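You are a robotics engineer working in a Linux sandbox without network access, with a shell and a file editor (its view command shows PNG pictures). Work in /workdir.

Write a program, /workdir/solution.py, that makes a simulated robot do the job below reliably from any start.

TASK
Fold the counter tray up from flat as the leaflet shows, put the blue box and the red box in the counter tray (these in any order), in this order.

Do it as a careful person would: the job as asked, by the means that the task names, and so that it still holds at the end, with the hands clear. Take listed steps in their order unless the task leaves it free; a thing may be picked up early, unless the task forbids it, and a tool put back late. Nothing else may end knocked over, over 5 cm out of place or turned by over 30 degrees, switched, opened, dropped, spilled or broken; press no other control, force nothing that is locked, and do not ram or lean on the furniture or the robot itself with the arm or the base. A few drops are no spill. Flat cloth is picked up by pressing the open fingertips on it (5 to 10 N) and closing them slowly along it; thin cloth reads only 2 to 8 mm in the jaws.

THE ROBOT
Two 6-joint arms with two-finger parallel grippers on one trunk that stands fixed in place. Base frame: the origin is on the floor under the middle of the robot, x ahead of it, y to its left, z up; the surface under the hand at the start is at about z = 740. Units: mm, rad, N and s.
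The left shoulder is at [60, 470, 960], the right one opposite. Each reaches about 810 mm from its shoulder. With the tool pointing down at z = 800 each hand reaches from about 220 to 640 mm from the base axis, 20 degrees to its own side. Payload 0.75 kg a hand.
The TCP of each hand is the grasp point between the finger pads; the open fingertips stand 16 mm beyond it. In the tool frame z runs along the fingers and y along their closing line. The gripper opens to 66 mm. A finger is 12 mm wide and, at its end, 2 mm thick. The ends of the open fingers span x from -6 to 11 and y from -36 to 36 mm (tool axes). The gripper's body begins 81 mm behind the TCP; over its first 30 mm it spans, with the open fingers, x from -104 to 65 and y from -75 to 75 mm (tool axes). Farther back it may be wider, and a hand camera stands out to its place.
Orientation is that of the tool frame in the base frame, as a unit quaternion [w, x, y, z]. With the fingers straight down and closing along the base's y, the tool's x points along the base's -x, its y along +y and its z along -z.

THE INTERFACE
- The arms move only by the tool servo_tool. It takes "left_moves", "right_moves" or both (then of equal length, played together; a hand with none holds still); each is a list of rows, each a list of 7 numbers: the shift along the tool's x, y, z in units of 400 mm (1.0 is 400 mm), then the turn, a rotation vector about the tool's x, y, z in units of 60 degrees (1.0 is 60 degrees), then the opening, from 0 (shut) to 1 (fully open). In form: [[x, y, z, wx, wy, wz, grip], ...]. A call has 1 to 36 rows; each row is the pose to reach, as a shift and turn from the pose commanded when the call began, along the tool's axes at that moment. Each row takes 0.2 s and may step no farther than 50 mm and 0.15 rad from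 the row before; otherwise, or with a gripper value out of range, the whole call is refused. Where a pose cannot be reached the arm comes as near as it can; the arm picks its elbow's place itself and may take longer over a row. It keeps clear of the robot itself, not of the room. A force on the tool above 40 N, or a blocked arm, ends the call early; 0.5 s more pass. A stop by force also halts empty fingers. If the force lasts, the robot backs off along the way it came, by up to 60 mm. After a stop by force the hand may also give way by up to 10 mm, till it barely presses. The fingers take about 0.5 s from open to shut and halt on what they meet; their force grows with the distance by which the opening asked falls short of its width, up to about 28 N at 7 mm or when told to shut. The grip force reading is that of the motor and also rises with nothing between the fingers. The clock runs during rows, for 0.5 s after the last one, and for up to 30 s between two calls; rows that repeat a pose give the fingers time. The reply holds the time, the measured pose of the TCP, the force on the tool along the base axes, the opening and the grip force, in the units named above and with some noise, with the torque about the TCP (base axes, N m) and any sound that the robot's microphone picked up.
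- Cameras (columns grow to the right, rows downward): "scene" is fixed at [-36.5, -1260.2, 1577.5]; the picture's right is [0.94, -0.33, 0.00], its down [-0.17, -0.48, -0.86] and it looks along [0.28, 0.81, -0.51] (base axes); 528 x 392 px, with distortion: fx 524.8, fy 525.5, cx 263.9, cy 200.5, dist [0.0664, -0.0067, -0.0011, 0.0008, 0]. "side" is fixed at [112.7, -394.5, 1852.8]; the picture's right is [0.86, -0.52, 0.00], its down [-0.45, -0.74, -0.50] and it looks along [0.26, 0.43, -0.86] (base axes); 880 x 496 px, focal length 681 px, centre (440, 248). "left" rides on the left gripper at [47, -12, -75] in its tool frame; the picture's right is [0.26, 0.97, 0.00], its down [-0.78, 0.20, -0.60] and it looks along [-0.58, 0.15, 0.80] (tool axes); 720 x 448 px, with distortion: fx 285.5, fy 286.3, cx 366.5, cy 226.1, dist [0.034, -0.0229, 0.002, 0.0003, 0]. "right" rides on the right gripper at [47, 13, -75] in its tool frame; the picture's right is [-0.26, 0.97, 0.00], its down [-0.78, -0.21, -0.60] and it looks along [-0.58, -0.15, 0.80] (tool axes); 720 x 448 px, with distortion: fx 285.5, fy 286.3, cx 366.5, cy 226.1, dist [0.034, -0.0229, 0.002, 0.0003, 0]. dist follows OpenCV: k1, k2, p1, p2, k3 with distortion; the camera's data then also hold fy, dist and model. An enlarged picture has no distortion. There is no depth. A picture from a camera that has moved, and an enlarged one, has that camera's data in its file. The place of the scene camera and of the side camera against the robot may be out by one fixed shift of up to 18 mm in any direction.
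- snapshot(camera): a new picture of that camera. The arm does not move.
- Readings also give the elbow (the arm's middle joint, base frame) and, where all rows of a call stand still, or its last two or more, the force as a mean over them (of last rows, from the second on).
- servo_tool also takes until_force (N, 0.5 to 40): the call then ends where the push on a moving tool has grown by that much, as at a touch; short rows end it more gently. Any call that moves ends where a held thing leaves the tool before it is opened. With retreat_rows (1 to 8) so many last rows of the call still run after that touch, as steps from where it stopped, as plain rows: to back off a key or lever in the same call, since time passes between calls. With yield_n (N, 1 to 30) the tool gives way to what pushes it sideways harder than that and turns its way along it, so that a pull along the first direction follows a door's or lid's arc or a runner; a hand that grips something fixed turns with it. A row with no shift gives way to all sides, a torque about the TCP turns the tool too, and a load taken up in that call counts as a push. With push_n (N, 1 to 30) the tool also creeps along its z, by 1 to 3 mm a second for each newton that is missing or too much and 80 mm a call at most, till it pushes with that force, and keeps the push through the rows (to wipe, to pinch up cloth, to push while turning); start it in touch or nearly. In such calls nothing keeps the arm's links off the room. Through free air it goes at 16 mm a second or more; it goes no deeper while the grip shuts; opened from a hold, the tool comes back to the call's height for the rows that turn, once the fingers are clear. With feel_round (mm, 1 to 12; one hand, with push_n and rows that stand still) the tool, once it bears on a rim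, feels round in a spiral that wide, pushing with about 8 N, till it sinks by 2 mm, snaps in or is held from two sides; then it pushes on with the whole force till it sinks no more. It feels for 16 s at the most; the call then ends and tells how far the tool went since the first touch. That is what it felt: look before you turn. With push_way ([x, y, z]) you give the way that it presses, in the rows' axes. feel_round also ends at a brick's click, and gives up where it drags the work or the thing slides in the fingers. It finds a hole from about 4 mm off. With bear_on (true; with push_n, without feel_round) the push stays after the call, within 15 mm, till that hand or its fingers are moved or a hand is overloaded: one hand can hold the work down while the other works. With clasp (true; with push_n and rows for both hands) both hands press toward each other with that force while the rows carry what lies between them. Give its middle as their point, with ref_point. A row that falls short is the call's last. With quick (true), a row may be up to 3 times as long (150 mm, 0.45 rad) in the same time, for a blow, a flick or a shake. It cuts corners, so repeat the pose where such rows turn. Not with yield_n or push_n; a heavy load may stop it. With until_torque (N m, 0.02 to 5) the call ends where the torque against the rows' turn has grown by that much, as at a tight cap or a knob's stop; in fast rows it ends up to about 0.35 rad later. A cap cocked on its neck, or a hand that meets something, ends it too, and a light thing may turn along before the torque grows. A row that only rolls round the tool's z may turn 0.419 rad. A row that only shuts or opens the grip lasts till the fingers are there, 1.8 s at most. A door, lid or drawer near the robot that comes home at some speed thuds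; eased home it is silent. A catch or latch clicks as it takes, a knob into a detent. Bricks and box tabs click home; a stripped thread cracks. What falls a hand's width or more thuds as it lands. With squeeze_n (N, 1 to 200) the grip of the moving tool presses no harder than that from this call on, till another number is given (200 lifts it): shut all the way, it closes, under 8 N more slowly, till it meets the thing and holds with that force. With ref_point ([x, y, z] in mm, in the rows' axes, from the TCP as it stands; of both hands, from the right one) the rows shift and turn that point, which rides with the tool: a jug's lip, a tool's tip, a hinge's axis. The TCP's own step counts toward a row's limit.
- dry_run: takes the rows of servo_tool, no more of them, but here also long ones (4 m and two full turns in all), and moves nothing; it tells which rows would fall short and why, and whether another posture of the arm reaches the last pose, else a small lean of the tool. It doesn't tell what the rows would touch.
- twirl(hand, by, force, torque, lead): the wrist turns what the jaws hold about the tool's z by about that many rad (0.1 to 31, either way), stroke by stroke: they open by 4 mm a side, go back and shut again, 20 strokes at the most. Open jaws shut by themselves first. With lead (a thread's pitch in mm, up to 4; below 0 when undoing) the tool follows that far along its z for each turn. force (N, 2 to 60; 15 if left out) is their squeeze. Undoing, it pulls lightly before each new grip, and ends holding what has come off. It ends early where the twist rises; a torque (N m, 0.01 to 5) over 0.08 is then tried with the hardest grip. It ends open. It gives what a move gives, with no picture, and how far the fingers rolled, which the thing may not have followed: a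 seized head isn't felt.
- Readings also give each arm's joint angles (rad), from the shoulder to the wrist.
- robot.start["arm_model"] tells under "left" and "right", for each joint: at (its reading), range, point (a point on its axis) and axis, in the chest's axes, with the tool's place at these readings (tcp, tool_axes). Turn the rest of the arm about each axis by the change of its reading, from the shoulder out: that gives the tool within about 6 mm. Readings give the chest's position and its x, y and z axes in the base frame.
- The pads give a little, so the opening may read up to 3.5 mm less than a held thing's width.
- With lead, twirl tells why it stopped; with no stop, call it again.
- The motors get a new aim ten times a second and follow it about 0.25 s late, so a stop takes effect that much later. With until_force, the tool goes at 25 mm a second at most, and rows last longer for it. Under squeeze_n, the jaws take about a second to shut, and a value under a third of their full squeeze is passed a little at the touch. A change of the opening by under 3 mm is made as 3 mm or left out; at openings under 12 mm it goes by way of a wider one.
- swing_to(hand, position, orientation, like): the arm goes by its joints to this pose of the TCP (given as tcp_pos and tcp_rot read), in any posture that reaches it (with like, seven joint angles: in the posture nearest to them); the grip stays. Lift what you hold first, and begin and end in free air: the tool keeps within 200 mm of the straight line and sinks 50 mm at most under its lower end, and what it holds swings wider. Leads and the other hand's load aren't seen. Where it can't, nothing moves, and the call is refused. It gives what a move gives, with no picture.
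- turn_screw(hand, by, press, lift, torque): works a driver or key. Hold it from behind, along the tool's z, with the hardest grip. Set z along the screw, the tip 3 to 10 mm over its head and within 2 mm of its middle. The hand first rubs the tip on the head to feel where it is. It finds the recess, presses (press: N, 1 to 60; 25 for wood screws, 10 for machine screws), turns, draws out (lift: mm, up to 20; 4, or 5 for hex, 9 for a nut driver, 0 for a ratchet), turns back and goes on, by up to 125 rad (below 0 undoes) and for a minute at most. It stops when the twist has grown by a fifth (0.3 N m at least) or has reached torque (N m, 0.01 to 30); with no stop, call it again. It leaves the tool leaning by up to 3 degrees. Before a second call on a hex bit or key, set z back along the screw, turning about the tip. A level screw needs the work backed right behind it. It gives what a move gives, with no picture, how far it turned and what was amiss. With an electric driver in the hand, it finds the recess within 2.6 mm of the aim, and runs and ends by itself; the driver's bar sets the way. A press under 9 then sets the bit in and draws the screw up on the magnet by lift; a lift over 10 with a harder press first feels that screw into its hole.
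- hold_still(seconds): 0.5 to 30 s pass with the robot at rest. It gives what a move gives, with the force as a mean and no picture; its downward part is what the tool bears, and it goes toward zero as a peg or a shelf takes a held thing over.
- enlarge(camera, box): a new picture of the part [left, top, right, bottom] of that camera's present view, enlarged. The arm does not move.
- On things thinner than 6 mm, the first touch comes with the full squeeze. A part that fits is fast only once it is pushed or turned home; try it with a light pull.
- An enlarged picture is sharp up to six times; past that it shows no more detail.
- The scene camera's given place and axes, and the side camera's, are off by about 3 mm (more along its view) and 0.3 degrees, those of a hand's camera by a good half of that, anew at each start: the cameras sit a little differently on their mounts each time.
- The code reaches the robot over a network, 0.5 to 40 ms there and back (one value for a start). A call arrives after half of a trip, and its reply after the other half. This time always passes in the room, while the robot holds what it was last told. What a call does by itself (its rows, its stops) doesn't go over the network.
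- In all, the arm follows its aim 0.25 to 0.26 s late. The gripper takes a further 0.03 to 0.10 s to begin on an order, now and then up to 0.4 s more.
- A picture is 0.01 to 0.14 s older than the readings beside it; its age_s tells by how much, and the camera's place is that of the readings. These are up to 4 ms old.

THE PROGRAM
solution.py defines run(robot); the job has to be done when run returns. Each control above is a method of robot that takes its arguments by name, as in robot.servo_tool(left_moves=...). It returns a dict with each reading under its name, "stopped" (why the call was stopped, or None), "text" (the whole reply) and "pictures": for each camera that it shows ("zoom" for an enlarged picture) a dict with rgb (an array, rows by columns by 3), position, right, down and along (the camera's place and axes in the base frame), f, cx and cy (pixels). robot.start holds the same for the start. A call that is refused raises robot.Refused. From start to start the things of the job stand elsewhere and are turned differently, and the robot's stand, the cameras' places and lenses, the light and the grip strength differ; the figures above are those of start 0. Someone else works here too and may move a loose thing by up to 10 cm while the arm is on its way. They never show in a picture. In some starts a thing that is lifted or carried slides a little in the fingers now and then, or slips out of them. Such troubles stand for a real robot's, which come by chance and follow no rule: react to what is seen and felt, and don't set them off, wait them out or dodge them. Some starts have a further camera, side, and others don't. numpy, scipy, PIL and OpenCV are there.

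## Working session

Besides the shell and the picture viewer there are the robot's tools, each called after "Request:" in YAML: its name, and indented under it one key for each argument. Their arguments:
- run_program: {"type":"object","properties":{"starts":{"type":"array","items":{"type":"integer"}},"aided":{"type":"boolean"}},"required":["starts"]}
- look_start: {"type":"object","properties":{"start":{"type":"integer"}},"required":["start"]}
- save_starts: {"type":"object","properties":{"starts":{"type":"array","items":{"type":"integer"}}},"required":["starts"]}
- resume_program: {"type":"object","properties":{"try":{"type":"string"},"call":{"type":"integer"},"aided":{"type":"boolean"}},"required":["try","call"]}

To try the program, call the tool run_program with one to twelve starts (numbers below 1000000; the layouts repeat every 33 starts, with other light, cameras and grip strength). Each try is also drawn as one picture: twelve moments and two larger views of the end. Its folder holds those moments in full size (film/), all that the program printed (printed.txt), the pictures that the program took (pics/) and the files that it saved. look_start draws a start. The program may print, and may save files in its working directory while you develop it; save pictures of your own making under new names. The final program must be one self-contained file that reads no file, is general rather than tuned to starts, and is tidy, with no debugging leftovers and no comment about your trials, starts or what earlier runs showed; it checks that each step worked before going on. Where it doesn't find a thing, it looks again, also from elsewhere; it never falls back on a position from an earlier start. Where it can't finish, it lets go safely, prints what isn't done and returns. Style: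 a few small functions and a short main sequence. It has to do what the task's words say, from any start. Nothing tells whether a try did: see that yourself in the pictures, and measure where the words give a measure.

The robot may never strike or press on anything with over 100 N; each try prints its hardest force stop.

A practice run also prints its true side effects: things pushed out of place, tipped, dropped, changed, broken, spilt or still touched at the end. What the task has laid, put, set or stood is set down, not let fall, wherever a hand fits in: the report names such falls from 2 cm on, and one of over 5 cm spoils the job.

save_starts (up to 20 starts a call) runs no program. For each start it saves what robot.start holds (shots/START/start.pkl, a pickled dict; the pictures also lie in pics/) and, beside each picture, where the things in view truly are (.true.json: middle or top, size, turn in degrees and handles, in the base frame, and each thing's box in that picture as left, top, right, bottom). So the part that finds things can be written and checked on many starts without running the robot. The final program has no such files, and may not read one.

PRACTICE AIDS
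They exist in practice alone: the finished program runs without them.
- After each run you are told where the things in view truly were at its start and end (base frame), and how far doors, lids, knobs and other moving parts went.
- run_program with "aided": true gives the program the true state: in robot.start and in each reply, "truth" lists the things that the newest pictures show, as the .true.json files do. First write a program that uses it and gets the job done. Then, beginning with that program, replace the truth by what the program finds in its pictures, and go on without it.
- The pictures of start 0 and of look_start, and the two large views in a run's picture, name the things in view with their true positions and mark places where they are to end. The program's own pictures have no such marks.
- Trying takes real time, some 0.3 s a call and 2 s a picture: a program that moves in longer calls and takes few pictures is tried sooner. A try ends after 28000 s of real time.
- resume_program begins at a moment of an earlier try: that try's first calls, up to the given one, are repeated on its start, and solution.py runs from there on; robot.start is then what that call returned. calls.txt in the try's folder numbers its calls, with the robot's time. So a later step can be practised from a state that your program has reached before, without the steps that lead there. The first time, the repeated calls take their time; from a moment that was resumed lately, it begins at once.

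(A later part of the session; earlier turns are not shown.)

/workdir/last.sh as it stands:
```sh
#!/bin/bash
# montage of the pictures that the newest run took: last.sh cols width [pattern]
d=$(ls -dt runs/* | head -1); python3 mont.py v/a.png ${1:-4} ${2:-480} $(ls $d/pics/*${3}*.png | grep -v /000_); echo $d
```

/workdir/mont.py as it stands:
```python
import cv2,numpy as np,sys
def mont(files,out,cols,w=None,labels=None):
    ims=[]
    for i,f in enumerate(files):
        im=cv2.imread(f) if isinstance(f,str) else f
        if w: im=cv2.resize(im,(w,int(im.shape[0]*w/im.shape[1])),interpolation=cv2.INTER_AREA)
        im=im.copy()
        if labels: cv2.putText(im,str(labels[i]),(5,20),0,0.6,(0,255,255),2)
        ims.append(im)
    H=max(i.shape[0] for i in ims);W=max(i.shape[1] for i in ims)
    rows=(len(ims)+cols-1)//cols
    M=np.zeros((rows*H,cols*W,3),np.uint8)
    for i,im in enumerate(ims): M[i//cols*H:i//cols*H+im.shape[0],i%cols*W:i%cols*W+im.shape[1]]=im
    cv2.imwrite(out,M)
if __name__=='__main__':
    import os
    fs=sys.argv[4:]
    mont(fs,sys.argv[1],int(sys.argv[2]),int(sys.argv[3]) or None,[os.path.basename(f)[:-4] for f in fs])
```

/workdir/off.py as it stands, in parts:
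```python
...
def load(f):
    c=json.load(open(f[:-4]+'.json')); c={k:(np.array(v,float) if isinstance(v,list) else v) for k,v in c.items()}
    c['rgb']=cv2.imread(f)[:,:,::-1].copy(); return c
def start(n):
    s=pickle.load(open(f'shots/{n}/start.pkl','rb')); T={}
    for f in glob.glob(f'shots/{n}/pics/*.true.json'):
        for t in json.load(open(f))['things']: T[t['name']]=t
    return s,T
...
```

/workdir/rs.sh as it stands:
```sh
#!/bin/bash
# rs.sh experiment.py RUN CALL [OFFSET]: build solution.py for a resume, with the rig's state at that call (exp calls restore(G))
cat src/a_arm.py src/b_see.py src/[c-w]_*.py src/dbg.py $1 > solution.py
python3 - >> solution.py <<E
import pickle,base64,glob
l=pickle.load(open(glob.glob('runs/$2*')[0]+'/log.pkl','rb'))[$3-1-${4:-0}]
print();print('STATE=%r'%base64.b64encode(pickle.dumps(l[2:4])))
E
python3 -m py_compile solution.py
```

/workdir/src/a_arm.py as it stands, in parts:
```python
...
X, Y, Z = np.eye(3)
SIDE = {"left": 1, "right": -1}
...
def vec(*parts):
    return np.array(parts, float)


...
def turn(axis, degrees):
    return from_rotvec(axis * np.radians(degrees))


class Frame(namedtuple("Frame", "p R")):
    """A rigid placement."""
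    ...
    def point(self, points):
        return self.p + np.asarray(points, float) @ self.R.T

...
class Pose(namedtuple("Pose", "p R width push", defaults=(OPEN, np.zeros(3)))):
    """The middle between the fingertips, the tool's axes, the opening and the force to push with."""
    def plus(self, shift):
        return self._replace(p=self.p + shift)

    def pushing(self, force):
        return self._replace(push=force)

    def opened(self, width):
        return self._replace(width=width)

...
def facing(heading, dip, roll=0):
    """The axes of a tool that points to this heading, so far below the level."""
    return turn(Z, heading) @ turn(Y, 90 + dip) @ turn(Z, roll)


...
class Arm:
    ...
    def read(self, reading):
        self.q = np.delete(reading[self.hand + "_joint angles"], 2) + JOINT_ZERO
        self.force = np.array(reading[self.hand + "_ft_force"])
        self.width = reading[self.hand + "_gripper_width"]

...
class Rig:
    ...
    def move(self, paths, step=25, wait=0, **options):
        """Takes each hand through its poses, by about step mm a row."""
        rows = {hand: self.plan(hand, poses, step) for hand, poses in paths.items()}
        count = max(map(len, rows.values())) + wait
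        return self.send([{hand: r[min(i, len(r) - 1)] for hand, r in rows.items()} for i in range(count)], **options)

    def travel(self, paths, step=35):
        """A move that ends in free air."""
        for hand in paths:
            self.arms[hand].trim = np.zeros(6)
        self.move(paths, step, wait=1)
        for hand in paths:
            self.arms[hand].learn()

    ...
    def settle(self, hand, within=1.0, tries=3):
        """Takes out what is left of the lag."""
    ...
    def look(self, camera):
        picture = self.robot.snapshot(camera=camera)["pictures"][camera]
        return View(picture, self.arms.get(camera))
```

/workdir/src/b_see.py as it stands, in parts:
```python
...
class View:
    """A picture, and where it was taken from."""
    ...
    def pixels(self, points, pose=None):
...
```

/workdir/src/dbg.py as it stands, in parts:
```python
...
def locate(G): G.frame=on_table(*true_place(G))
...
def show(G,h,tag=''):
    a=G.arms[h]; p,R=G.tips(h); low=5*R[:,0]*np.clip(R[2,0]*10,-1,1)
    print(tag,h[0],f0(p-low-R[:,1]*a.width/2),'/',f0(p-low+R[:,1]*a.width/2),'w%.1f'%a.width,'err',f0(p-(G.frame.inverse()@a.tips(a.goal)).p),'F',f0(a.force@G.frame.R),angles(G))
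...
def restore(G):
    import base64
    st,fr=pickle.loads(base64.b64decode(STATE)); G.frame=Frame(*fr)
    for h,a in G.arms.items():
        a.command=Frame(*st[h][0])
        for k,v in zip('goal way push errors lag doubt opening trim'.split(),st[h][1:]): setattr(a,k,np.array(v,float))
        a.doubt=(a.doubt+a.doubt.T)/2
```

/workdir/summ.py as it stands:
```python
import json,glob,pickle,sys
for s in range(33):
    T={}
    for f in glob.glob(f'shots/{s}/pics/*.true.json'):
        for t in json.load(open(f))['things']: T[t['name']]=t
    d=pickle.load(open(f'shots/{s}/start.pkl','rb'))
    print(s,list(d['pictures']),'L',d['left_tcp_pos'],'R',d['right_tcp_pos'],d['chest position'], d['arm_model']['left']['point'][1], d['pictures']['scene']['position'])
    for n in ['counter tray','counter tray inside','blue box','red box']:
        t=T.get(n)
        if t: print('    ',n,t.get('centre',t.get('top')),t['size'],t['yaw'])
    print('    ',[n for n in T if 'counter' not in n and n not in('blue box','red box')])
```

```bash
cd /workdir
python3 - <<'EOF'
import pickle
log=pickle.load(open('runs/038_start31/log.pkl','rb'))
print(set(k for l in log for k in l[1])); print(log[-1][1]['text'][:300], '...', log[-1][1]['text'][-300:]); print([('click' in l[1]['text']) for l in log])
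EOF
cat > e14.py <<'EOF'
def exp(G):
    restore(G); locate(G); h='left'
    def P(w,z,lean,down):
        R=turn(X,-lean); return Pose(vec(0,92.5,z)-w/2*R@Y,R@facing(0,90),w,-down*Z)
    for a in (((28,22,-3,3),(29,16,-5,3)),((24,16,-5,0),(18,17,-2,-1)),((13,18,2,-1),),((6,18,5,-1),),((6,17,0,4),(6,15,-6,8))):
        G.move({h:[P(*b) for b in a]},step=6,wait=1); show(G,h,a[-1])
    G.move({h:[P(9,15,-3,6).opened(w) for w in(10,13,16,30)]},wait=1); show(G,h)
    top=Pose(vec(0,86.5,60),facing(-90,80),30)
    G.travel({h:[P(9,15,0,0).opened(30),P(9,80,0,0).opened(30),top.plus(15*Z)]}); show(G,h)
    for f in (0,5,10,15,20,25):
        G.move({h:[top.pushing(-f*Z)]},wait=1); show(G,h,f)
    G.travel({h:[top.plus(40*Z)]}); show(G,h)
EOF
./rs.sh e14.py 037 84 60
```

```text
{'left_tcp_pos', 'right_tcp_pos', 'left_gripper_width', 'left_joint angles', 'left_grip_force', 'left_mean force', 'stopped', 'chest axes', 'left_tcp_rot', 'truth', 'right_gripper_width', 'right_grip_force', 'left_torque', 'left_elbow', 'time', 'chest position', 'right_torque', 'right_tcp_rot', 'right_joint angles', 'left_ft_force', "left joints allow a turn about the tool's z of", 'right_mean force', 'right_elbow', 'text', 'right_ft_force'}
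time: 261.7
left_tcp_pos: [383.9, 112.3, 783.4]
left_tcp_rot: [-0.005, 0.061, 0.998, 0.023]
left_ft_force: [7.9, -8.8, -3.2]
left_mean force: [7.35, -8.58, -3.4]
left_torque: [0.19, 0.06, -0.02]
left_gripper_width: 29.6
left_grip_force: 0.0
left_joint angles: [0.845, 0.71, 0.0, 1.447, -0.03, 1.026,  ... .0
right_grip_force: 0.5
right_joint angles: [0.812, 0.737, 0.0, 1.649, 0.941, 0.504, -1.611]
right_elbow: [228.9, -292.2, 1142.0]
left joints allow a turn about the tool's z of: [3.665, -2.269]
chest position: [0.0, -0.1, 960.1]
chest axes: [[1.0, 0.0, 0.0001], [0.0, 1.0, 0.0], [-0.0001, 0.0, 1.0]]
[False, False, False, False, False, False, False, False, False, False, False, False, False]
```

Request:
resume_program:
  try: "runs/037_start31"
  call: 84
  aided: true

```text
start 31: the program ran to its end; ended at 268 s after 15 calls; force stops 0; side effects: tray is still touched; picture: runs/039_start31/film.png
truly, at the start (base frame, mm): counter tray middle [393.0, 17.0, 741.0], turned 85.0 degrees; blue box middle [496.0, 421.0, 761.0], turned 148.0 degrees; counter tray inside top [389.0, 17.0, 743.0], turned 85.0 degrees; red box middle [563.0, -255.0, 761.0], turned -28.0 degrees; long anchor bolt middle [357.0, -570.0, 798.0], turned -90.0 degrees; long anchor bolt middle [301.0, -570.0, 798.0], turned -90.0 degrees; long anchor bolt middle [413.0, -570.0, 798.0], turned -90.0 degrees; long anchor bolt middle [469.0, -570.0, 798.0], turned -90.0 degrees; long slit sleeve middle [357.0, -510.0, 786.0], turned -115.0 degrees; long slit sleeve middle [301.0, -510.0, 786.0], turned -80.0 degrees; drilled bolt holder middle [385.0, -540.0, 757.0], turned -90.0 degrees; long slit sleeve middle [413.0, -510.0, 786.0], turned -55.0 degrees; long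 slit sleeve middle [469.0, -510.0, 786.0], turned -90.0 degrees; counter tray right inner wall middle [409.0, 200.0, 741.0], turned to 0.0 degrees (shut 90.0, open 0.0); counter tray right wall top middle [407.0, 169.0, 741.0], turned to 0.0 degrees (shut 90.0, open 0.0); counter tray right back ear middle [312.0, 140.0, 741.0], turned to 0.0 degrees (shut 90.0, open 0.0)
truly, at the end (base frame, mm): counter tray middle [374.0, 18.0, 741.0], turned 89.0 degrees; blue box middle [496.0, 421.0, 761.0], turned 148.0 degrees; counter tray inside top [370.0, 18.0, 743.0], turned 89.0 degrees; red box middle [563.0, -255.0, 761.0], turned -28.0 degrees; counter tray right wall top middle [376.0, 106.0, 800.0], turned to 80.3 degrees (shut 90.0, open 0.0); counter tray left outer wall middle [372.0, -102.0, 742.0], turned to 0.6 degrees (shut 90.0, open 0.0); counter tray front wall middle [439.0, 17.0, 771.0], turned to 87.9 degrees (shut 90.0, open 0.0); counter tray back wall middle [309.0, 19.0, 771.0], turned to 88.0 degrees (shut 90.0, open 0.0); counter tray right inner wall middle [376.0, 102.0, 772.0], turned to 98.9 degrees (shut 90.0, open 0.0); counter tray right outer wall middle [376.0, 109.0, 771.0], turned to 89.6 degrees (shut 90.0, open 0.0); counter tray left front ear middle [437.0, -99.0, 769.0], turned to -0.9 degrees (shut 90.0, open 0.0); counter tray left back ear middle [302.0, -96.0, 769.0], turned to -9.8 degrees (shut 90.0, open 0.0); counter tray left wall top middle [371.0, -134.0, 742.0], turned to 0.2 degrees (shut 90.0, open 0.0); counter tray left inner wall middle [370.0, -166.0, 743.0], turned to 0.1 degrees (shut 90.0, open 0.0); counter tray leaflet middle [762.0, 17.0, 873.0], turned -89.0 degrees
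truly, parts that move: counter tray right inner wall turns from 90 (shut) to 0 (open) degrees: 0 at the start, 0 to 113.1 on the way, 98.9 at the end; counter tray right wall top turns from 90 (shut) to 0 (open) degrees: 0 at the start, 0 to 95.7 on the way, 80.3 at the end; counter tray right back ear turns from 90 (shut) to 0 (open) degrees: 0 at the start, 0 to 90 on the way, 89.5 at the end; counter tray right outer wall turns from 90 (shut) to 0 (open) degrees: 88.8 at the start, 88.8 to 90.4 on the way, 89.6 at the end; counter tray right front ear turns from 90 (shut) to 0 (open) degrees: 89.9 at the start, 89.4 to 90 on the way, 89.5 at the end; counter tray left outer wall turns from 90 (shut) to 0 (open) degrees: 0.8 at the start, 0.6 to 0.8 on the way, 0.6 at the end; counter tray front wall turns from 90 (shut) to 0 (open) degrees: 85.1 at the start, 84.3 to 87.9 on the way, 87.9 at the end; counter tray back wall turns from 90 (shut) to 0 (open) degrees: 85.1 at the start, 85.1 to 88 on the way, 88 at the end
(29, 16, -5, 3) l 3,63,18 / 3,92,20 w28.8 err 3,0,4 F -7,9,4 N86 F86 L[90,90|89,96,61] R[-10,-1|1,0,0] @0,0,1 -2 t0
   >> stopped in row 4 (left hand): the held thing left the tool; the commanded pose is now the measured one
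(18, 17, -2, -1) l 2,74,21 / 2,92,22 w18.4 err 2,0,5 F 7,-7,-4 N86 F85 L[89,89|89,77,91] R[-10,-1|1,0,0] @0,0,1 -2 t0
(13, 18, 2, -1) l 2,77,23 / 2,91,22 w14.0 err 2,-2,4 F 9,-8,-6 N86 F84 L[90,90|89,73,99] R[-10,-1|1,0,0] @0,0,1 -2 t0
(6, 18, 5, -1) l 1,82,23 / 1,91,22 w9.2 err 1,-3,4 F 9,-11,-6 N86 F84 L[90,90|90,67,113] R[-10,-1|1,0,0] @-1,0,1 -1 t0
   >> heard: click, click
(6, 15, -6, 8) l 1,82,22 / 1,91,23 w9.2 err 1,-3,8 F -10,11,14 N86 F84 L[90,90|90,80,101] R[-10,-1|1,0,0] @-1,0,1 -1 t0
 l -1,73,12 / -1,103,13 w29.6 err -1,0,-2 F 8,-9,-4 N88 F88 L[90,90|90,80,100] R[-10,-1|1,0,0] @-1,0,1 -1 t0
 l -13,90,80 / 16,90,80 w29.6 err 1,-2,6 F 6,-4,-2 N88 F88 L[90,90|90,80,100] R[-10,-1|1,0,0] @-1,0,1 -1 t0
0 l -14,91,64 / 15,91,64 w29.6 err 1,0,5 F 0,0,2 N88 F88 L[90,90|90,80,100] R[-10,-1|1,0,0] @-1,0,1 -1 t0
5 l -14,92,60 / 16,92,61 w29.6 err 1,0,1 F -2,0,7 N88 F88 L[90,90|90,80,100] R[-10,-1|1,0,0] @-1,0,1 -1 t0
10 l -14,92,60 / 15,92,60 w29.6 err 0,1,1 F 1,-1,13 N88 F88 L[90,90|90,80,100] R[-10,-1|1,0,0] @-1,0,1 -1 t0
15 l -14,92,60 / 15,92,60 w29.6 err 0,1,1 F 2,-1,18 N88 F88 L[90,90|90,80,99] R[-10,-1|1,0,0] @-1,0,1 -1 t0
20 l -14,92,60 / 15,92,60 w29.6 err 0,1,1 F 0,1,21 N88 F88 L[90,90|90,80,99] R[-10,-1|1,0,0] @-1,0,1 -1 t0
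25 l -14,92,60 / 16,92,61 w29.6 err 1,0,1 F -5,5,25 N88 F88 L[90,90|90,80,99] R[-10,-1|1,0,0] @-1,0,1 -1 t0
 l -14,91,104 / 16,91,104 w29.6 err 1,0,5 F 2,-2,-4 N88 F88 L[90,90|90,80,99] R[-10,-1|1,0,0] @-1,0,1 -1 t0
```

```bash
cd /workdir
cat > e14.py <<'EOF'
def exp(G):
    restore(G); locate(G); h='left'
    top=Pose(vec(0,84,61),facing(0,90),0)
    G.travel({h:[top.plus(35*Z)]}); G.travel({h:[top.plus(8*Z)]}); G.settle(h); show(G,h)
    for f in (0,7,15,25):
        G.move({h:[top.pushing(-f*Z)]},wait=1); show(G,h,f)
    G.travel({h:[top.plus(40*Z)]}); show(G,h)
    G.travel({'right':[Pose(vec(0,-45,100),facing(90,55),20)]}); G.travel({'right':[Pose(vec(0,-60,110),facing(90,55))],h:[Pose(vec(0,250,150),facing(-60,70))]}); G.look('right'); G.look('left')
EOF
./rs.sh e14.py 039 99 84
```

```text
(no output)
```

Request:
resume_program:
  try: "runs/039_start31"
  call: 99
  aided: true

```text
start 31: the program ran to its end; ended at 284 s after 14 calls; force stops 0; side effects: none; picture: runs/040_start31/film.png
truly, at the start (base frame, mm): counter tray middle [393.0, 17.0, 741.0], turned 85.0 degrees; blue box middle [496.0, 421.0, 761.0], turned 148.0 degrees; counter tray inside top [389.0, 17.0, 743.0], turned 85.0 degrees; red box middle [563.0, -255.0, 761.0], turned -28.0 degrees; long anchor bolt middle [357.0, -570.0, 798.0], turned -90.0 degrees; long anchor bolt middle [301.0, -570.0, 798.0], turned -90.0 degrees; long anchor bolt middle [413.0, -570.0, 798.0], turned -90.0 degrees; long anchor bolt middle [469.0, -570.0, 798.0], turned -90.0 degrees; long slit sleeve middle [357.0, -510.0, 786.0], turned -115.0 degrees; long slit sleeve middle [301.0, -510.0, 786.0], turned -80.0 degrees; drilled bolt holder middle [385.0, -540.0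, 757.0], turned -90.0 degrees; long slit sleeve middle [413.0, -510.0, 786.0], turned -55.0 degrees; long slit sleeve middle [469.0, -510.0, 786.0], turned -90.0 degrees; counter tray right inner wall middle [409.0, 200.0, 741.0], turned to 0.0 degrees (shut 90.0, open 0.0); counter tray right wall top middle [407.0, 169.0, 741.0], turned to 0.0 degrees (shut 90.0, open 0.0); counter tray right back ear middle [312.0, 140.0, 741.0], turned to 0.0 degrees (shut 90.0, open 0.0)
truly, at the end (base frame, mm): counter tray middle [372.0, 15.0, 741.0], turned 89.0 degrees; blue box middle [496.0, 421.0, 761.0], turned 148.0 degrees; counter tray inside top [368.0, 16.0, 743.0], turned 89.0 degrees; red box middle [563.0, -255.0, 761.0], turned -28.0 degrees; counter tray left front ear middle [435.0, -102.0, 769.0], turned to -0.9 degrees (shut 90.0, open 0.0); counter tray left back ear middle [300.0, -99.0, 769.0], turned to -9.8 degrees (shut 90.0, open 0.0); counter tray front wall middle [437.0, 14.0, 771.0], turned to 88.0 degrees (shut 90.0, open 0.0); counter tray back wall middle [307.0, 17.0, 771.0], turned to 88.0 degrees (shut 90.0, open 0.0); counter tray left outer wall middle [370.0, -105.0, 742.0], turned to 0.6 degrees (shut 90.0, open 0.0); counter tray left wall top middle [369.0, -137.0, 742.0], turned to 0.1 degrees (shut 90.0, open 0.0); counter tray right wall top middle [374.0, 103.0, 799.0], turned to 94.5 degrees (shut 90.0, open 0.0); counter tray left inner wall middle [369.0, -169.0, 743.0], turned to 0.1 degrees (shut 90.0, open 0.0); counter tray right inner wall middle [374.0, 99.0, 770.0], turned to 84.8 degrees (shut 90.0, open 0.0); counter tray right outer wall middle [374.0, 106.0, 771.0], turned to 89.5 degrees (shut 90.0, open 0.0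); counter tray right front ear middle [410.0, 102.0, 770.0], turned to 89.5 degrees (shut 90.0, open 0.0); counter tray right back ear middle [338.0, 104.0, 770.0], turned to 89.5 degrees (shut 90.0, open 0.0)
truly, parts that move: counter tray right inner wall turns from 90 (shut) to 0 (open) degrees: 0 at the start, 0 to 113.1 on the way, 84.8 at the end; counter tray right wall top turns from 90 (shut) to 0 (open) degrees: 0 at the start, 0 to 95.7 on the way, 94.5 at the end; counter tray right back ear turns from 90 (shut) to 0 (open) degrees: 0 at the start, 0 to 90 on the way, 89.5 at the end; counter tray right outer wall turns from 90 (shut) to 0 (open) degrees: 88.8 at the start, 88.8 to 90.4 on the way, 89.5 at the end; counter tray right front ear turns from 90 (shut) to 0 (open) degrees: 89.9 at the start, 89.4 to 90 on the way, 89.5 at the end; counter tray left outer wall turns from 90 (shut) to 0 (open) degrees: 0.8 at the start, 0.6 to 0.8 on the way, 0.6 at the end; counter tray front wall turns from 90 (shut) to 0 (open) degrees: 85.1 at the start, 84.3 to 88 on the way, 88 at the end; counter tray back wall turns from 90 (shut) to 0 (open) degrees: 85.1 at the start, 85.1 to 88 on the way, 88 at the end
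 l 1,84,70 / 1,84,70 w0.0 err 1,0,1 F -1,1,-5 N88 F88 L[90,90|90,80,99] R[-10,-1|1,0,0] @0,0,1 -1 t0
0 l 1,85,63 / 1,85,63 w0.0 err 2,1,2 F 2,-2,4 N88 F88 L[90,90|90,80,99] R[-10,-1|1,0,0] @0,0,1 -1 t0
7 l 1,84,62 / 1,84,62 w0.0 err 1,0,1 F 4,-4,14 N88 F88 L[90,90|90,81,99] R[-10,-1|1,0,0] @0,0,1 -1 t0
15 l 1,85,62 / 1,85,62 w0.0 err 1,1,1 F 3,-4,18 N88 F88 L[90,90|90,86,94] R[-10,-1|1,0,0] @0,0,1 -1 t0
25 l 1,85,61 / 1,85,61 w0.0 err 1,1,0 F -2,1,29 N88 F88 L[90,90|90,95,86] R[-10,-1|1,0,0] @0,0,1 -1 t0
 l 1,85,99 / 1,85,99 w0.0 err 1,1,-2 F 0,2,-5 N88 F88 L[90,90|90,94,85] R[-10,-1|1,0,0] @0,0,1 -1 t0
```

```bash
cd /workdir
./last.sh 2 720; python3 summ.py | cut -c1-220
```

```text
runs/040_start31
0 ['scene', 'right', 'left', 'side'] L [327.5, 133.7, 1014.7] R [335.6, -704.3, 985.6] [0.1, 0.1, 959.8] [60.0, 470.0, 0.0] [  -36.5 -1260.2  1577.5]
     counter tray [455.0, -5.0, 741.0] [181.0, 128.0, 3.0] 74.0
     counter tray inside [451.0, -4.0, 743.0] [137.0, 101.0] 74.0
     blue box [411.0, 343.0, 761.0] [90.0, 52.0, 42.0] 160.0
     red box [543.0, -225.0, 761.0] [90.0, 52.0, 42.0] 176.0
     ['long anchor bolt', 'long slit sleeve', 'drilled bolt holder']
1 ['scene', 'right', 'left', 'side'] L [405.1, 338.0, 975.1] R [352.6, -25.5, 973.8] [0.1, 0.1, 960.1] [60.0, 470.0, 0.0] [ 226.9  166.3 1771.5]
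     counter tray [350.0, 149.0, 741.0] [181.0, 128.0, 3.0] 149.0
     counter tray inside [348.0, 146.0, 743.0] [137.0, 101.0] 149.0
     blue box [322.0, 463.0, 761.0] [90.0, 52.0, 42.0] -70.0
     red box [533.0, -144.0, 761.0] [90.0, 52.0, 42.0] 95.0
     []
2 ['scene', 'right', 'left', 'side'] L [369.5, 424.6, 1040.1] R [289.3, -11.4, 945.9] [0.0, -0.1, 959.9] [60.0, 470.0, 0.0] [ 800.1 -533.7 1362.9]
     counter tray [469.0, 240.0, 741.0] [181.0, 128.0, 3.0] -71.0
     counter tray inside [473.0, 241.0, 743.0] [137.0, 101.0] -71.0
     blue box [346.0, 512.0, 761.0] [90.0, 52.0, 42.0] 79.0
     red box [437.0, -149.0, 761.0] [90.0, 52.0, 42.0] 74.0
     []
3 ['scene', 'right', 'left', 'side'] L [391.6, 385.9, 1045.5] R [403.1, -581.0, 933.9] [-0.1, 0.0, 960.0] [60.0, 470.0, 0.0] [ -78.9 -372.  1721.4]
     counter tray [556.0, 286.0, 741.0] [181.0, 128.0, 3.0] -96.0
     counter tray inside [560.0, 285.0, 743.0] [137.0, 101.0] -96.0
     blue box [371.0, 305.0, 761.0] [90.0, 52.0, 42.0] -116.0
     red box [478.0, 9.0, 761.0] [90.0, 52.0, 42.0] -144.0
     ['long anchor bolt', 'long slit sleeve', 'drilled bolt holder']
4 ['scene', 'right', 'left', 'side'] L [372.1, 286.0, 983.5] R [342.2, -90.2, 1021.8] [0.0, -0.1, 960.0] [60.0, 470.0, 0.0] [-391.2 -416.3 2298.7]
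     counter tray [444.0, 81.0, 741.0] [181.0, 128.0, 3.0] -128.0
     counter tray inside [447.0, 79.0, 743.0] [137.0, 101.0] -128.0
     blue box [380.0, 409.0, 761.0] [90.0, 52.0, 42.0] 35.0
     red box [491.0, -256.0, 761.0] [90.0, 52.0, 42.0] 62.0
     []
5 ['scene', 'right', 'left', 'side'] L [349.4, 330.3, 973.1] R [289.7, -4.8, 945.4] [-0.0, -0.2, 960.2] [60.0, 470.0, 0.0] [ 730.4 -333.4 1511.8]
     counter tray [362.0, 149.0, 741.0] [181.0, 128.0, 3.0] -90.0
     counter tray inside [366.0, 149.0, 743.0] [137.0, 101.0] -90.0
     blue box [452.0, 384.0, 761.0] [90.0, 52.0, 42.0] -43.0
     red box [370.0, -232.0, 761.0] [90.0, 52.0, 42.0] 8.0
     []
6 ['scene', 'right', 'left', 'side'] L [358.1, 216.3, 1039.4] R [331.5, -125.0, 1039.1] [-0.0, 0.1, 960.0] [60.0, 470.0, 0.0] [-226.7 -381.8 1912. ]
     counter tray [449.0, 15.0, 741.0] [181.0, 128.0, 3.0] -72.0
     counter tray inside [452.0, 16.0, 743.0] [137.0, 101.0] -72.0
     blue box [433.0, 398.0, 761.0] [90.0, 52.0, 42.0] -167.0
     red box [557.0, -317.0, 761.0] [90.0, 52.0, 42.0] -23.0
     []
7 ['scene', 'right', 'left', 'side'] L [349.3, 230.7, 1067.9] R [286.3, -47.7, 1055.4] [0.0, 0.1, 960.0] [60.0, 470.0, 0.0] [ 233.2 -551.3 1507.4]
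     counter tray [396.0, 39.0, 741.0] [181.0, 128.0, 3.0] -49.0
     counter tray inside [399.0, 41.0, 743.0] [137.0, 101.0] -49.0
     blue box [349.0, 474.0, 761.0] [90.0, 52.0, 42.0] 72.0
     red box [315.0, -180.0, 761.0] [90.0, 52.0, 42.0] 179.0
     []
8 ['scene', 'right', 'left', 'side'] L [374.1, 292.7, 997.4] R [289.0, -8.2, 945.2] [-0.2, -0.0, 960.1] [60.0, 470.0, 0.0] [ 763.3 -276.2 1557.1]
     counter tray [462.0, 147.0, 741.0] [181.0, 128.0, 3.0] 83.0
     counter tray inside [458.0, 147.0, 743.0] [137.0, 101.0] 83.0
     blue box [542.0, 441.0, 761.0] [90.0, 52.0, 42.0] 130.0
     red box [352.0, -191.0, 761.0] [90.0, 52.0, 42.0] -32.0
     []
9 ['scene', 'right', 'left', 'side'] L [326.6, 331.6, 1045.2] R [290.4, -0.9, 1058.3] [-0.0, 0.1, 959.9] [60.0, 470.0, 0.0] [ 764.7 -635.3 1768.9]
     counter tray [406.0, 126.0, 741.0] [181.0, 128.0, 3.0] -119.0
     counter tray inside [410.0, 124.0, 743.0] [137.0, 101.0] -119.0
     blue box [345.0, 405.0, 761.0] [90.0, 52.0, 42.0] 150.0
     red box [391.0, -178.0, 761.0] [90.0, 52.0, 42.0] -147.0
     []
10 ['scene', 'right', 'left', 'side'] L [437.5, 343.8, 994.8] R [343.9, -83.5, 998.0] [0.1, 0.1, 960.0] [60.0, 470.0, 0.0] [ -84.1  343.  1579.2]
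     counter tray [391.0, 109.0, 741.0] [181.0, 128.0, 3.0] 137.0
     counter tray inside [388.0, 106.0, 743.0] [137.0, 101.0] 137.0
     blue box [294.0, 371.0, 761.0] [90.0, 52.0, 42.0] -160.0
     red box [415.0, -224.0, 761.0] [90.0, 52.0, 42.0] -150.0
     []
11 ['scene', 'right', 'left', 'side'] L [318.7, 153.5, 1058.6] R [335.8, -112.6, 1027.9] [-0.1, 0.0, 959.9] [60.0, 470.0, 0.0] [-270.  -688.3 2201.1]
     counter tray [474.0, 38.0, 741.0] [181.0, 128.0, 3.0] -122.0
     counter tray inside [477.0, 36.0, 743.0] [137.0, 101.0] -122.0
     blue box [344.0, 326.0, 761.0] [90.0, 52.0, 42.0] 21.0
     red box [455.0, -217.0, 761.0] [90.0, 52.0, 42.0] 103.0
     []
12 ['scene', 'right', 'left', 'side'] L [444.6, 309.0, 1032.4] R [343.4, -86.1, 1019.8] [0.0, 0.0, 960.1] [60.0, 470.0, 0.0] [-153.3  385.5 1471.4]
     counter tray [418.0, 82.0, 741.0] [181.0, 128.0, 3.0] -136.0
     counter tray inside [420.0, 79.0, 743.0] [137.0, 101.0] -136.0
     blue box [425.0, 295.0, 761.0] [90.0, 52.0, 42.0] -10.0
     red box [369.0, -266.0, 761.0] [90.0, 52.0, 42.0] -115.0
     []
13 ['scene', 'right', 'left', 'side'] L [358.8, 215.9, 1057.1] R [395.9, -133.8, 966.8] [0.1, 0.1, 960.0] [60.0, 470.0, 0.0] [  -8.2 -395.6 1569.9]
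     counter tray [451.0, 4.0, 741.0] [181.0, 128.0, 3.0] -77.0
     counter tray inside [455.0, 5.0, 743.0] [137.0, 101.0] -77.0
     blue box [276.0, 392.0, 761.0] [90.0, 52.0, 42.0] -19.0
     red box [354.0, -208.0, 761.0] [90.0, 52.0, 42.0] 110.0
     []
14 ['scene', 'right', 'left', 'side'] L [353.4, 224.1, 1051.7] R [344.0, -83.9, 1001.0] [-0.2, -0.0, 959.9] [60.0, 470.0, 0.0] [ 460.4 -456.5 1601.5]
     counter tray [480.0, 129.0, 741.0] [181.0, 128.0, 3.0] -97.0
     counter tray inside [484.0, 129.0, 743.0] [137.0, 101.0] -97.0
     blue box [433.0, 442.0, 761.0] [90.0, 52.0, 42.0] -161.0
     red box [540.0, -268.0, 761.0] [90.0, 52.0, 42.0] 170.0
     []
15 ['scene', 'right', 'left', 'side'] L [324.8, 141.8, 1029.7] R [328.3, -131.4, 1026.9] [0.0, -0.0, 960.1] [60.0, 470.0, 0.0] [ 130.4 -642.4 1343.8]
     counter tray [395.0, 1.0, 741.0] [181.0, 128.0, 3.0] 25.0
     counter tray inside [394.0, 4.0, 743.0] [137.0, 101.0] 25.0
     blue box [288.0, 273.0, 761.0] [90.0, 52.0, 42.0] -26.0
     red box [391.0, -230.0, 761.0] [90.0, 52.0, 42.0] 1.0
     []
16 ['scene', 'right', 'left', 'side'] L [353.3, 223.8, 1064.7] R [284.7, -56.2, 1044.6] [0.1, -0.0, 960.1] [60.0, 470.0, 0.0] [ 789.3 -598.7 1321.7]
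     counter tray [422.0, 142.0, 741.0] [181.0, 128.0, 3.0] -100.0
     counter tray inside [426.0, 141.0, 743.0] [137.0, 101.0] -100.0
     blue box [613.0, 374.0, 761.0] [90.0, 52.0, 42.0] -96.0
     red box [383.0, -259.0, 761.0] [90.0, 52.0, 42.0] -78.0
     []
17 ['scene', 'right', 'left', 'side'] L [403.4, 415.1, 983.3] R [289.4, 11.0, 994.2] [-0.1, 0.1, 960.0] [60.0, 470.0, 0.0] [-221.6 -372.9 1878.5]
     counter tray [329.0, 140.0, 741.0] [181.0, 128.0, 3.0] 83.0
     counter tray inside [325.0, 141.0, 743.0] [137.0, 101.0] 83.0
     blue box [258.0, 401.0, 761.0] [90.0, 52.0, 42.0] 125.0
     red box [280.0, -125.0, 761.0] [90.0, 52.0, 42.0] 102.0
     []
18 ['scene', 'right', 'left', 'side'] L [395.0, 314.6, 1068.3] R [348.9, -58.5, 999.0] [-0.0, 0.1, 960.0] [60.0, 470.0, 0.0] [ 244.4 -522.7 1481.1]
     counter tray [468.0, 145.0, 741.0] [181.0, 128.0, 3.0] 18.0
     counter tray inside [467.0, 149.0, 743.0] [137.0, 101.0] 18.0
     blue box [398.0, 352.0, 761.0] [90.0, 52.0, 42.0] -119.0
     red box [487.0, -161.0, 761.0] [90.0, 52.0, 42.0] -133.0
     []
19 ['scene', 'right', 'left', 'side'] L [365.1, 354.9, 1055.5] R [288.3, -30.0, 1018.7] [-0.0, 0.1, 960.1] [60.0, 470.0, 0.0] [  75.4 -805.6 1570.7]
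     counter tray [516.0, 163.0, 741.0] [181.0, 128.0, 3.0] -114.0
     counter tray inside [520.0, 161.0, 743.0] [137.0, 101.0] -114.0
     blue box [518.0, 437.0, 761.0] [90.0, 52.0, 42.0] -79.0
     red box [401.0, -163.0, 761.0] [90.0, 52.0, 42.0] 52.0
     []
20 ['scene', 'right', 'left', 'side'] L [395.7, 312.8, 1012.8] R [289.2, 6.3, 946.0] [0.0, -0.2, 960.0] [60.0, 470.0, 0.0] [ 659.4 -473.3 1458.5]
     counter tray [416.0, 170.0, 741.0] [181.0, 128.0, 3.0] 112.0
     counter tray inside [412.0, 169.0, 743.0] [137.0, 101.0] 112.0
     blue box [398.0, 446.0, 761.0] [90.0, 52.0, 42.0] -45.0
     red box [381.0, -185.0, 761.0] [90.0, 52.0, 42.0] -154.0
     []
21 ['scene', 'right', 'left', 'side'] L [354.0, 222.5, 1023.8] R [282.4, -67.4, 1069.5] [-0.0, 0.1, 960.1] [60.0, 470.0, 0.0] [ -94.1 -862.5 1477.9]
     counter tray [482.0, 87.0, 741.0] [181.0, 128.0, 3.0] 72.0
     counter tray inside [478.0, 88.0, 743.0] [137.0, 101.0] 72.0
     blue box [341.0, 361.0, 761.0] [90.0, 52.0, 42.0] 49.0
     red box [344.0, -196.0, 761.0] [90.0, 52.0, 42.0] 30.0
     []
22 ['scene', 'right', 'left', 'side'] L [369.2, 337.5, 1048.9] R [290.0, 4.7, 1048.8] [0.1, 0.1, 959.9] [60.0, 470.0, 0.0] [ 328.1 -442.4 1531.9]
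     counter tray [406.0, 130.0, 741.0] [181.0, 128.0, 3.0] -17.0
     counter tray inside [408.0, 134.0, 743.0] [137.0, 101.0] -17.0
     blue box [348.0, 454.0, 761.0] [90.0, 52.0, 42.0] -139.0
     red box [592.0, -130.0, 761.0] [90.0, 52.0, 42.0] 13.0
     []
23 ['scene', 'right', 'left', 'side'] L [356.5, 217.9, 1015.7] R [349.6, -54.4, 988.6] [-0.0, 0.1, 960.0] [60.0, 470.0, 0.0] [ 813.1 -275.  1547.9]
     counter tray [436.0, 80.0, 741.0] [181.0, 128.0, 3.0] -112.0
     counter tray inside [439.0, 78.0, 743.0] [137.0, 101.0] -112.0
     blue box [372.0, 388.0, 761.0] [90.0, 52.0, 42.0] -127.0
     red box [326.0, -189.0, 761.0] [90.0, 52.0, 42.0] -124.0
     []
24 ['scene', 'right', 'left', 'side'] L [420.0, 306.0, 1049.4] R [350.7, -45.8, 986.7] [0.1, 0.1, 960.2] [60.0, 470.0, 0.0] [ 695.1 -255.7 1603.4]
     counter tray [381.0, 103.0, 741.0] [181.0, 128.0, 3.0] -108.0
     counter tray inside [385.0, 102.0, 743.0] [137.0, 101.0] -108.0
     blue box [322.0, 428.0, 761.0] [90.0, 52.0, 42.0] 93.0
     red box [443.0, -190.0, 761.0] [90.0, 52.0, 42.0] -158.0
     []
25 ['scene', 'right', 'left', 'side'] L [435.5, 390.2, 1018.8] R [349.9, -52.9, 1015.5] [0.1, -0.0, 960.0] [60.0, 470.0, 0.0] [ 749.2 -407.5 1499. ]
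     counter tray [387.0, 105.0, 741.0] [181.0, 128.0, 3.0] 49.0
     counter tray inside [384.0, 108.0, 743.0] [137.0, 101.0] 49.0
     blue box [412.0, 459.0, 761.0] [90.0, 52.0, 42.0] 32.0
     red box [521.0, -196.0, 761.0] [90.0, 52.0, 42.0] -141.0
     []
26 ['scene', 'right', 'left', 'side'] L [357.2, 218.3, 1030.0] R [341.7, -92.0, 1023.9] [-0.0, -0.2, 960.0] [60.0, 470.0, 0.0] [ 285.4 -711.6 1352.6]
     counter tray [444.0, 53.0, 741.0] [181.0, 128.0, 3.0] 64.0
     counter tray inside [440.0, 54.0, 743.0] [137.0, 101.0] 64.0
     blue box [419.0, 303.0, 761.0] [90.0, 52.0, 42.0] -178.0
     red box [320.0, -213.0, 761.0] [90.0, 52.0, 42.0] -172.0
     []
27 ['scene', 'right', 'left', 'side'] L [406.3, 404.2, 1070.5] R [289.5, -20.6, 1042.5] [-0.0, 0.1, 960.0] [60.0, 470.0, 0.0] [ 645.5 -506.3 1356.6]
     counter tray [349.0, 169.0, 741.0] [181.0, 128.0, 3.0] -85.0
     counter tray inside [353.0, 169.0, 743.0] [137.0, 101.0] -85.0
     blue box [537.0, 489.0, 761.0] [90.0, 52.0, 42.0] -95.0
     red box [437.0, -156.0, 761.0] [90.0, 52.0, 42.0] -99.0
     []
28 ['scene', 'right', 'left', 'side'] L [317.8, 157.5, 1027.3] R [325.8, -139.2, 1006.1] [-0.0, 0.1, 960.1] [60.0, 470.0, 0.0] [-100.1 -506.4 1826.5]
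     counter tray [339.0, 25.0, 741.0] [181.0, 128.0, 3.0] 61.0
     counter tray inside [335.0, 27.0, 743.0] [137.0, 101.0] 61.0
     blue box [403.0, 298.0, 761.0] [90.0, 52.0, 42.0] -6.0
     red box [488.0, -201.0, 761.0] [90.0, 52.0, 42.0] 51.0
     []
29 ['scene', 'right', 'left', 'side'] L [372.7, 277.8, 977.5] R [289.4, -18.4, 1057.2] [0.3, -0.1, 959.9] [60.0, 470.0, 0.0] [ 397.2 -602.8 1340.3]
     counter tray [397.0, 146.0, 741.0] [181.0, 128.0, 3.0] -24.0
     counter tray inside [399.0, 150.0, 743.0] [137.0, 101.0] -24.0
     blue box [581.0, 460.0, 761.0] [90.0, 52.0, 42.0] -42.0
     red box [394.0, -184.0, 761.0] [90.0, 52.0, 42.0] 132.0
     []
30 ['scene', 'right', 'left', 'side'] L [353.6, 223.5, 1066.3] R [341.1, -96.5, 1029.6] [-0.0, -0.1, 960.1] [60.0, 470.0, 0.0] [ 839.  500. 1536.]
     counter tray [435.0, 84.0, 741.0] [181.0, 128.0, 3.0] -123.0
     counter tray inside [439.0, 82.0, 743.0] [137.0, 101.0] -123.0
     blue box [396.0, 333.0, 761.0] [90.0, 52.0, 42.0] 179.0
     red box [506.0, -260.0, 761.0] [90.0, 52.0, 42.0] -96.0
     []
31 ['scene', 'right', 'left', 'side'] L [359.7, 213.8, 1046.1] R [347.7, -689.3, 962.3] [0.1, -0.1, 960.1] [60.0, 470.0, 0.0] [ 139.9 -819.4 1615.1]
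     counter tray [393.0, 17.0, 741.0] [181.0, 128.0, 3.0] 85.0
     counter tray inside [389.0, 17.0, 743.0] [137.0, 101.0] 85.0
     blue box [496.0, 421.0, 761.0] [90.0, 52.0, 42.0] 148.0
     red box [563.0, -255.0, 761.0] [90.0, 52.0, 42.0] -28.0
     ['long anchor bolt', 'long slit sleeve', 'drilled bolt holder']
32 ['scene', 'right', 'left', 'side'] L [363.6, 330.5, 1051.0] R [289.8, -1.5, 1053.8] [0.0, -0.0, 960.0] [60.0, 470.0, 0.0] [ 331.3 -447.1 1533.4]
     counter tray [421.0, 127.0, 741.0] [181.0, 128.0, 3.0] 66.0
     counter tray inside [417.0, 128.0, 743.0] [137.0, 101.0] 66.0
     blue box [322.0, 435.0, 761.0] [90.0, 52.0, 42.0] 168.0
     red box [542.0, -147.0, 761.0] [90.0, 52.0, 42.0] -150.0
     []
```

View /workdir/v/a.png

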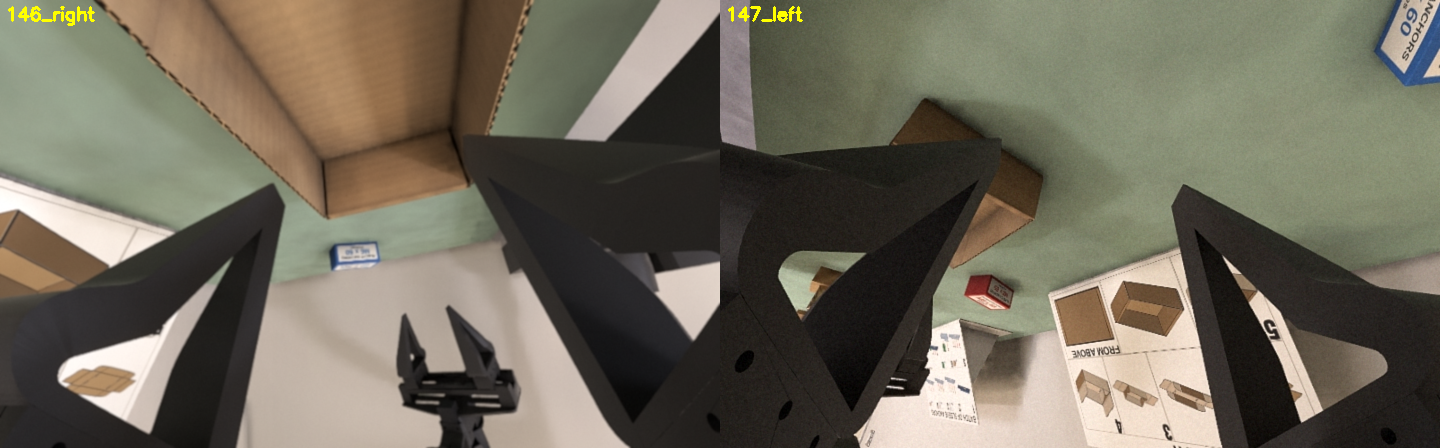

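```bash
cd /workdir
cat > an14.py <<'EOF'
from off import *
import matplotlib; matplotlib.use('Agg'); import matplotlib.pyplot as plt
fig,ax=plt.subplots(1,3,figsize=(18,6)); rng=np.random.default_rng(0)
def put(v,m,c,n=60):
    i=np.flatnonzero(m)
    if len(i)==0: return
    i=rng.choice(i,n); g=np.median(v.rgb[v.table][:,1]) if v.table.any() else 100
    b=v.rgb.max(-1).ravel()[i]/g
    ax[0].plot(v.redness.ravel()[i],v.blueness.ravel()[i],'.',c=c,ms=1.5); ax[1].plot(v.redness.ravel()[i],b,'.',c=c,ms=1.5); ax[2].plot((v.redness-v.blueness).ravel()[i],b,'.',c=c,ms=1.5)
for n in range(33):
    s,T=start(n)
    for cam,p in s['pictures'].items():
        v=View(p)
        if cam in SIDE:
            m=np.zeros(v.table.shape,bool); m[380:440,20:150]=1 if cam=='left' else 0; m[380:440,570:700]=cam=='right'; put(v,m,'k'); put(v,np.ones_like(m),'g',150); continue
        for name,c in(('red box','r'),('blue box','b'),('counter tray','orange')):
            t=T[name]; F=Frame(vec(*t['centre']),turn(Z,t['yaw'])); P=F.point(np.array([[a,b,d] for a in(-.5,.5) for b in(-.5,.5) for d in(-.5,.5)])*t['size'])
            m=np.zeros(v.table.shape,np.uint8); cv2.fillConvexPoly(m,cv2.convexHull(v.pixels(P).astype(np.int32)),1); put(v,m,c)
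for f,b in(('146_right',(0,160,280,460)),('147_left',(110,135,190,230)),('147_left',(165,195,280,310))):
    v=View(load(f'runs/040_start31/pics/{f}.png')); m=np.zeros(v.table.shape,bool); m[b[0]:b[1],b[2]:b[3]]=1; put(v,m,'m',300)
for a in ax: a.grid()
ax[1].set_ylim(0,2); ax[2].set_ylim(0,2); plt.tight_layout(); plt.savefig('v/a.png',dpi=80)
EOF
python3 an14.py
```

```text
Traceback (most recent call last):
  File "/workdir/an14.py", line 2, in <module>
    import matplotlib; matplotlib.use('Agg'); import matplotlib.pyplot as plt
    ^^^^^^^^^^^^^^^^^
ModuleNotFoundError: No module named 'matplotlib'
```

View /workdir/v/a.png

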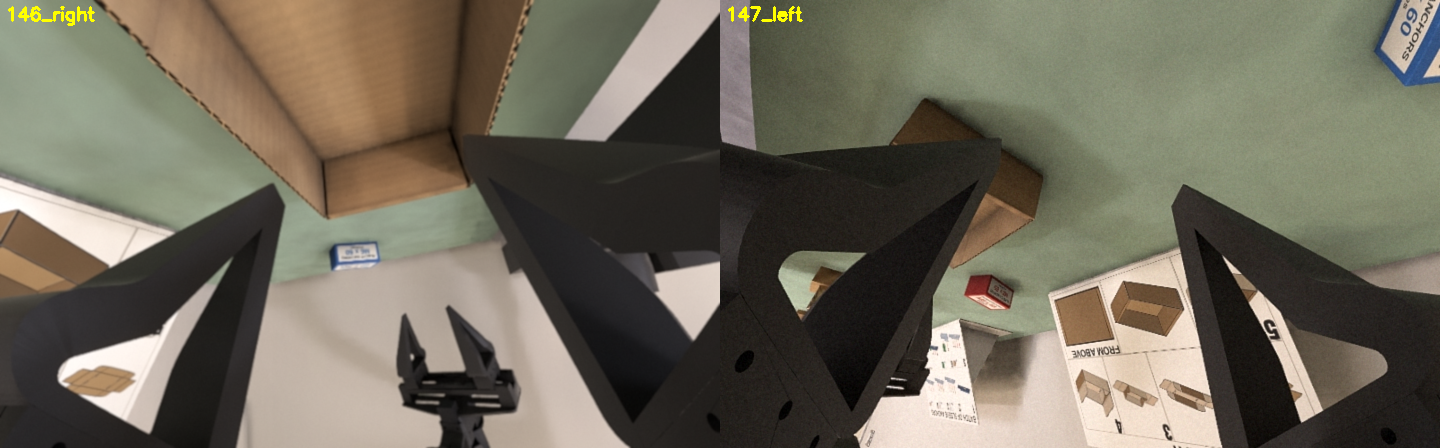

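```bash
cd /workdir && python3 - <<'EOF'
s=open('an14.py').read()
s=s.replace("import matplotlib; matplotlib.use('Agg'); import matplotlib.pyplot as plt\nfig,ax=plt.subplots(1,3,figsize=(18,6));","""im=np.full((600,1200,3),255,np.uint8); C=dict(k=(0,0,0),g=(0,170,0),r=(0,0,255),b=(255,0,0),orange=(0,160,255),m=(255,0,255))
for t in np.arange(-.6,1.3,.2):
    x=int(200+t*300); im[:,x]=220; im[:,x+600]=220; cv2.putText(im,'%.1f'%t,(x-10,595),0,.35,0); y=int(400-t*300); im[y,:600]=220; cv2.putText(im,'%.1f'%t,(0,y),0,.35,0)
for t in np.arange(.2,2,.2): y=int(600-t*300); im[y,600:]=220; cv2.putText(im,'%.1f'%t,(600,y),0,.35,0)
def dots(x,y,c): im[np.clip(y,0,599).astype(int),np.clip(x,0,1199).astype(int)]=C[c]
0;""")
a=s.index("    ax[0].plot"); b=s.index("for n in range(33)")
s=s[:a]+"    r=v.redness.ravel()[i]; dots(200+300*r,400-300*v.blueness.ravel()[i],c); dots(800+300*r,600-300*b,c)\n"+s[b:]
s=s[:s.index("for a in ax")]+"cv2.imwrite('v/a.png',im)\n"
open('an14.py','w').write(s)
EOF
python3 an14.py
```

```text
(no output)
```

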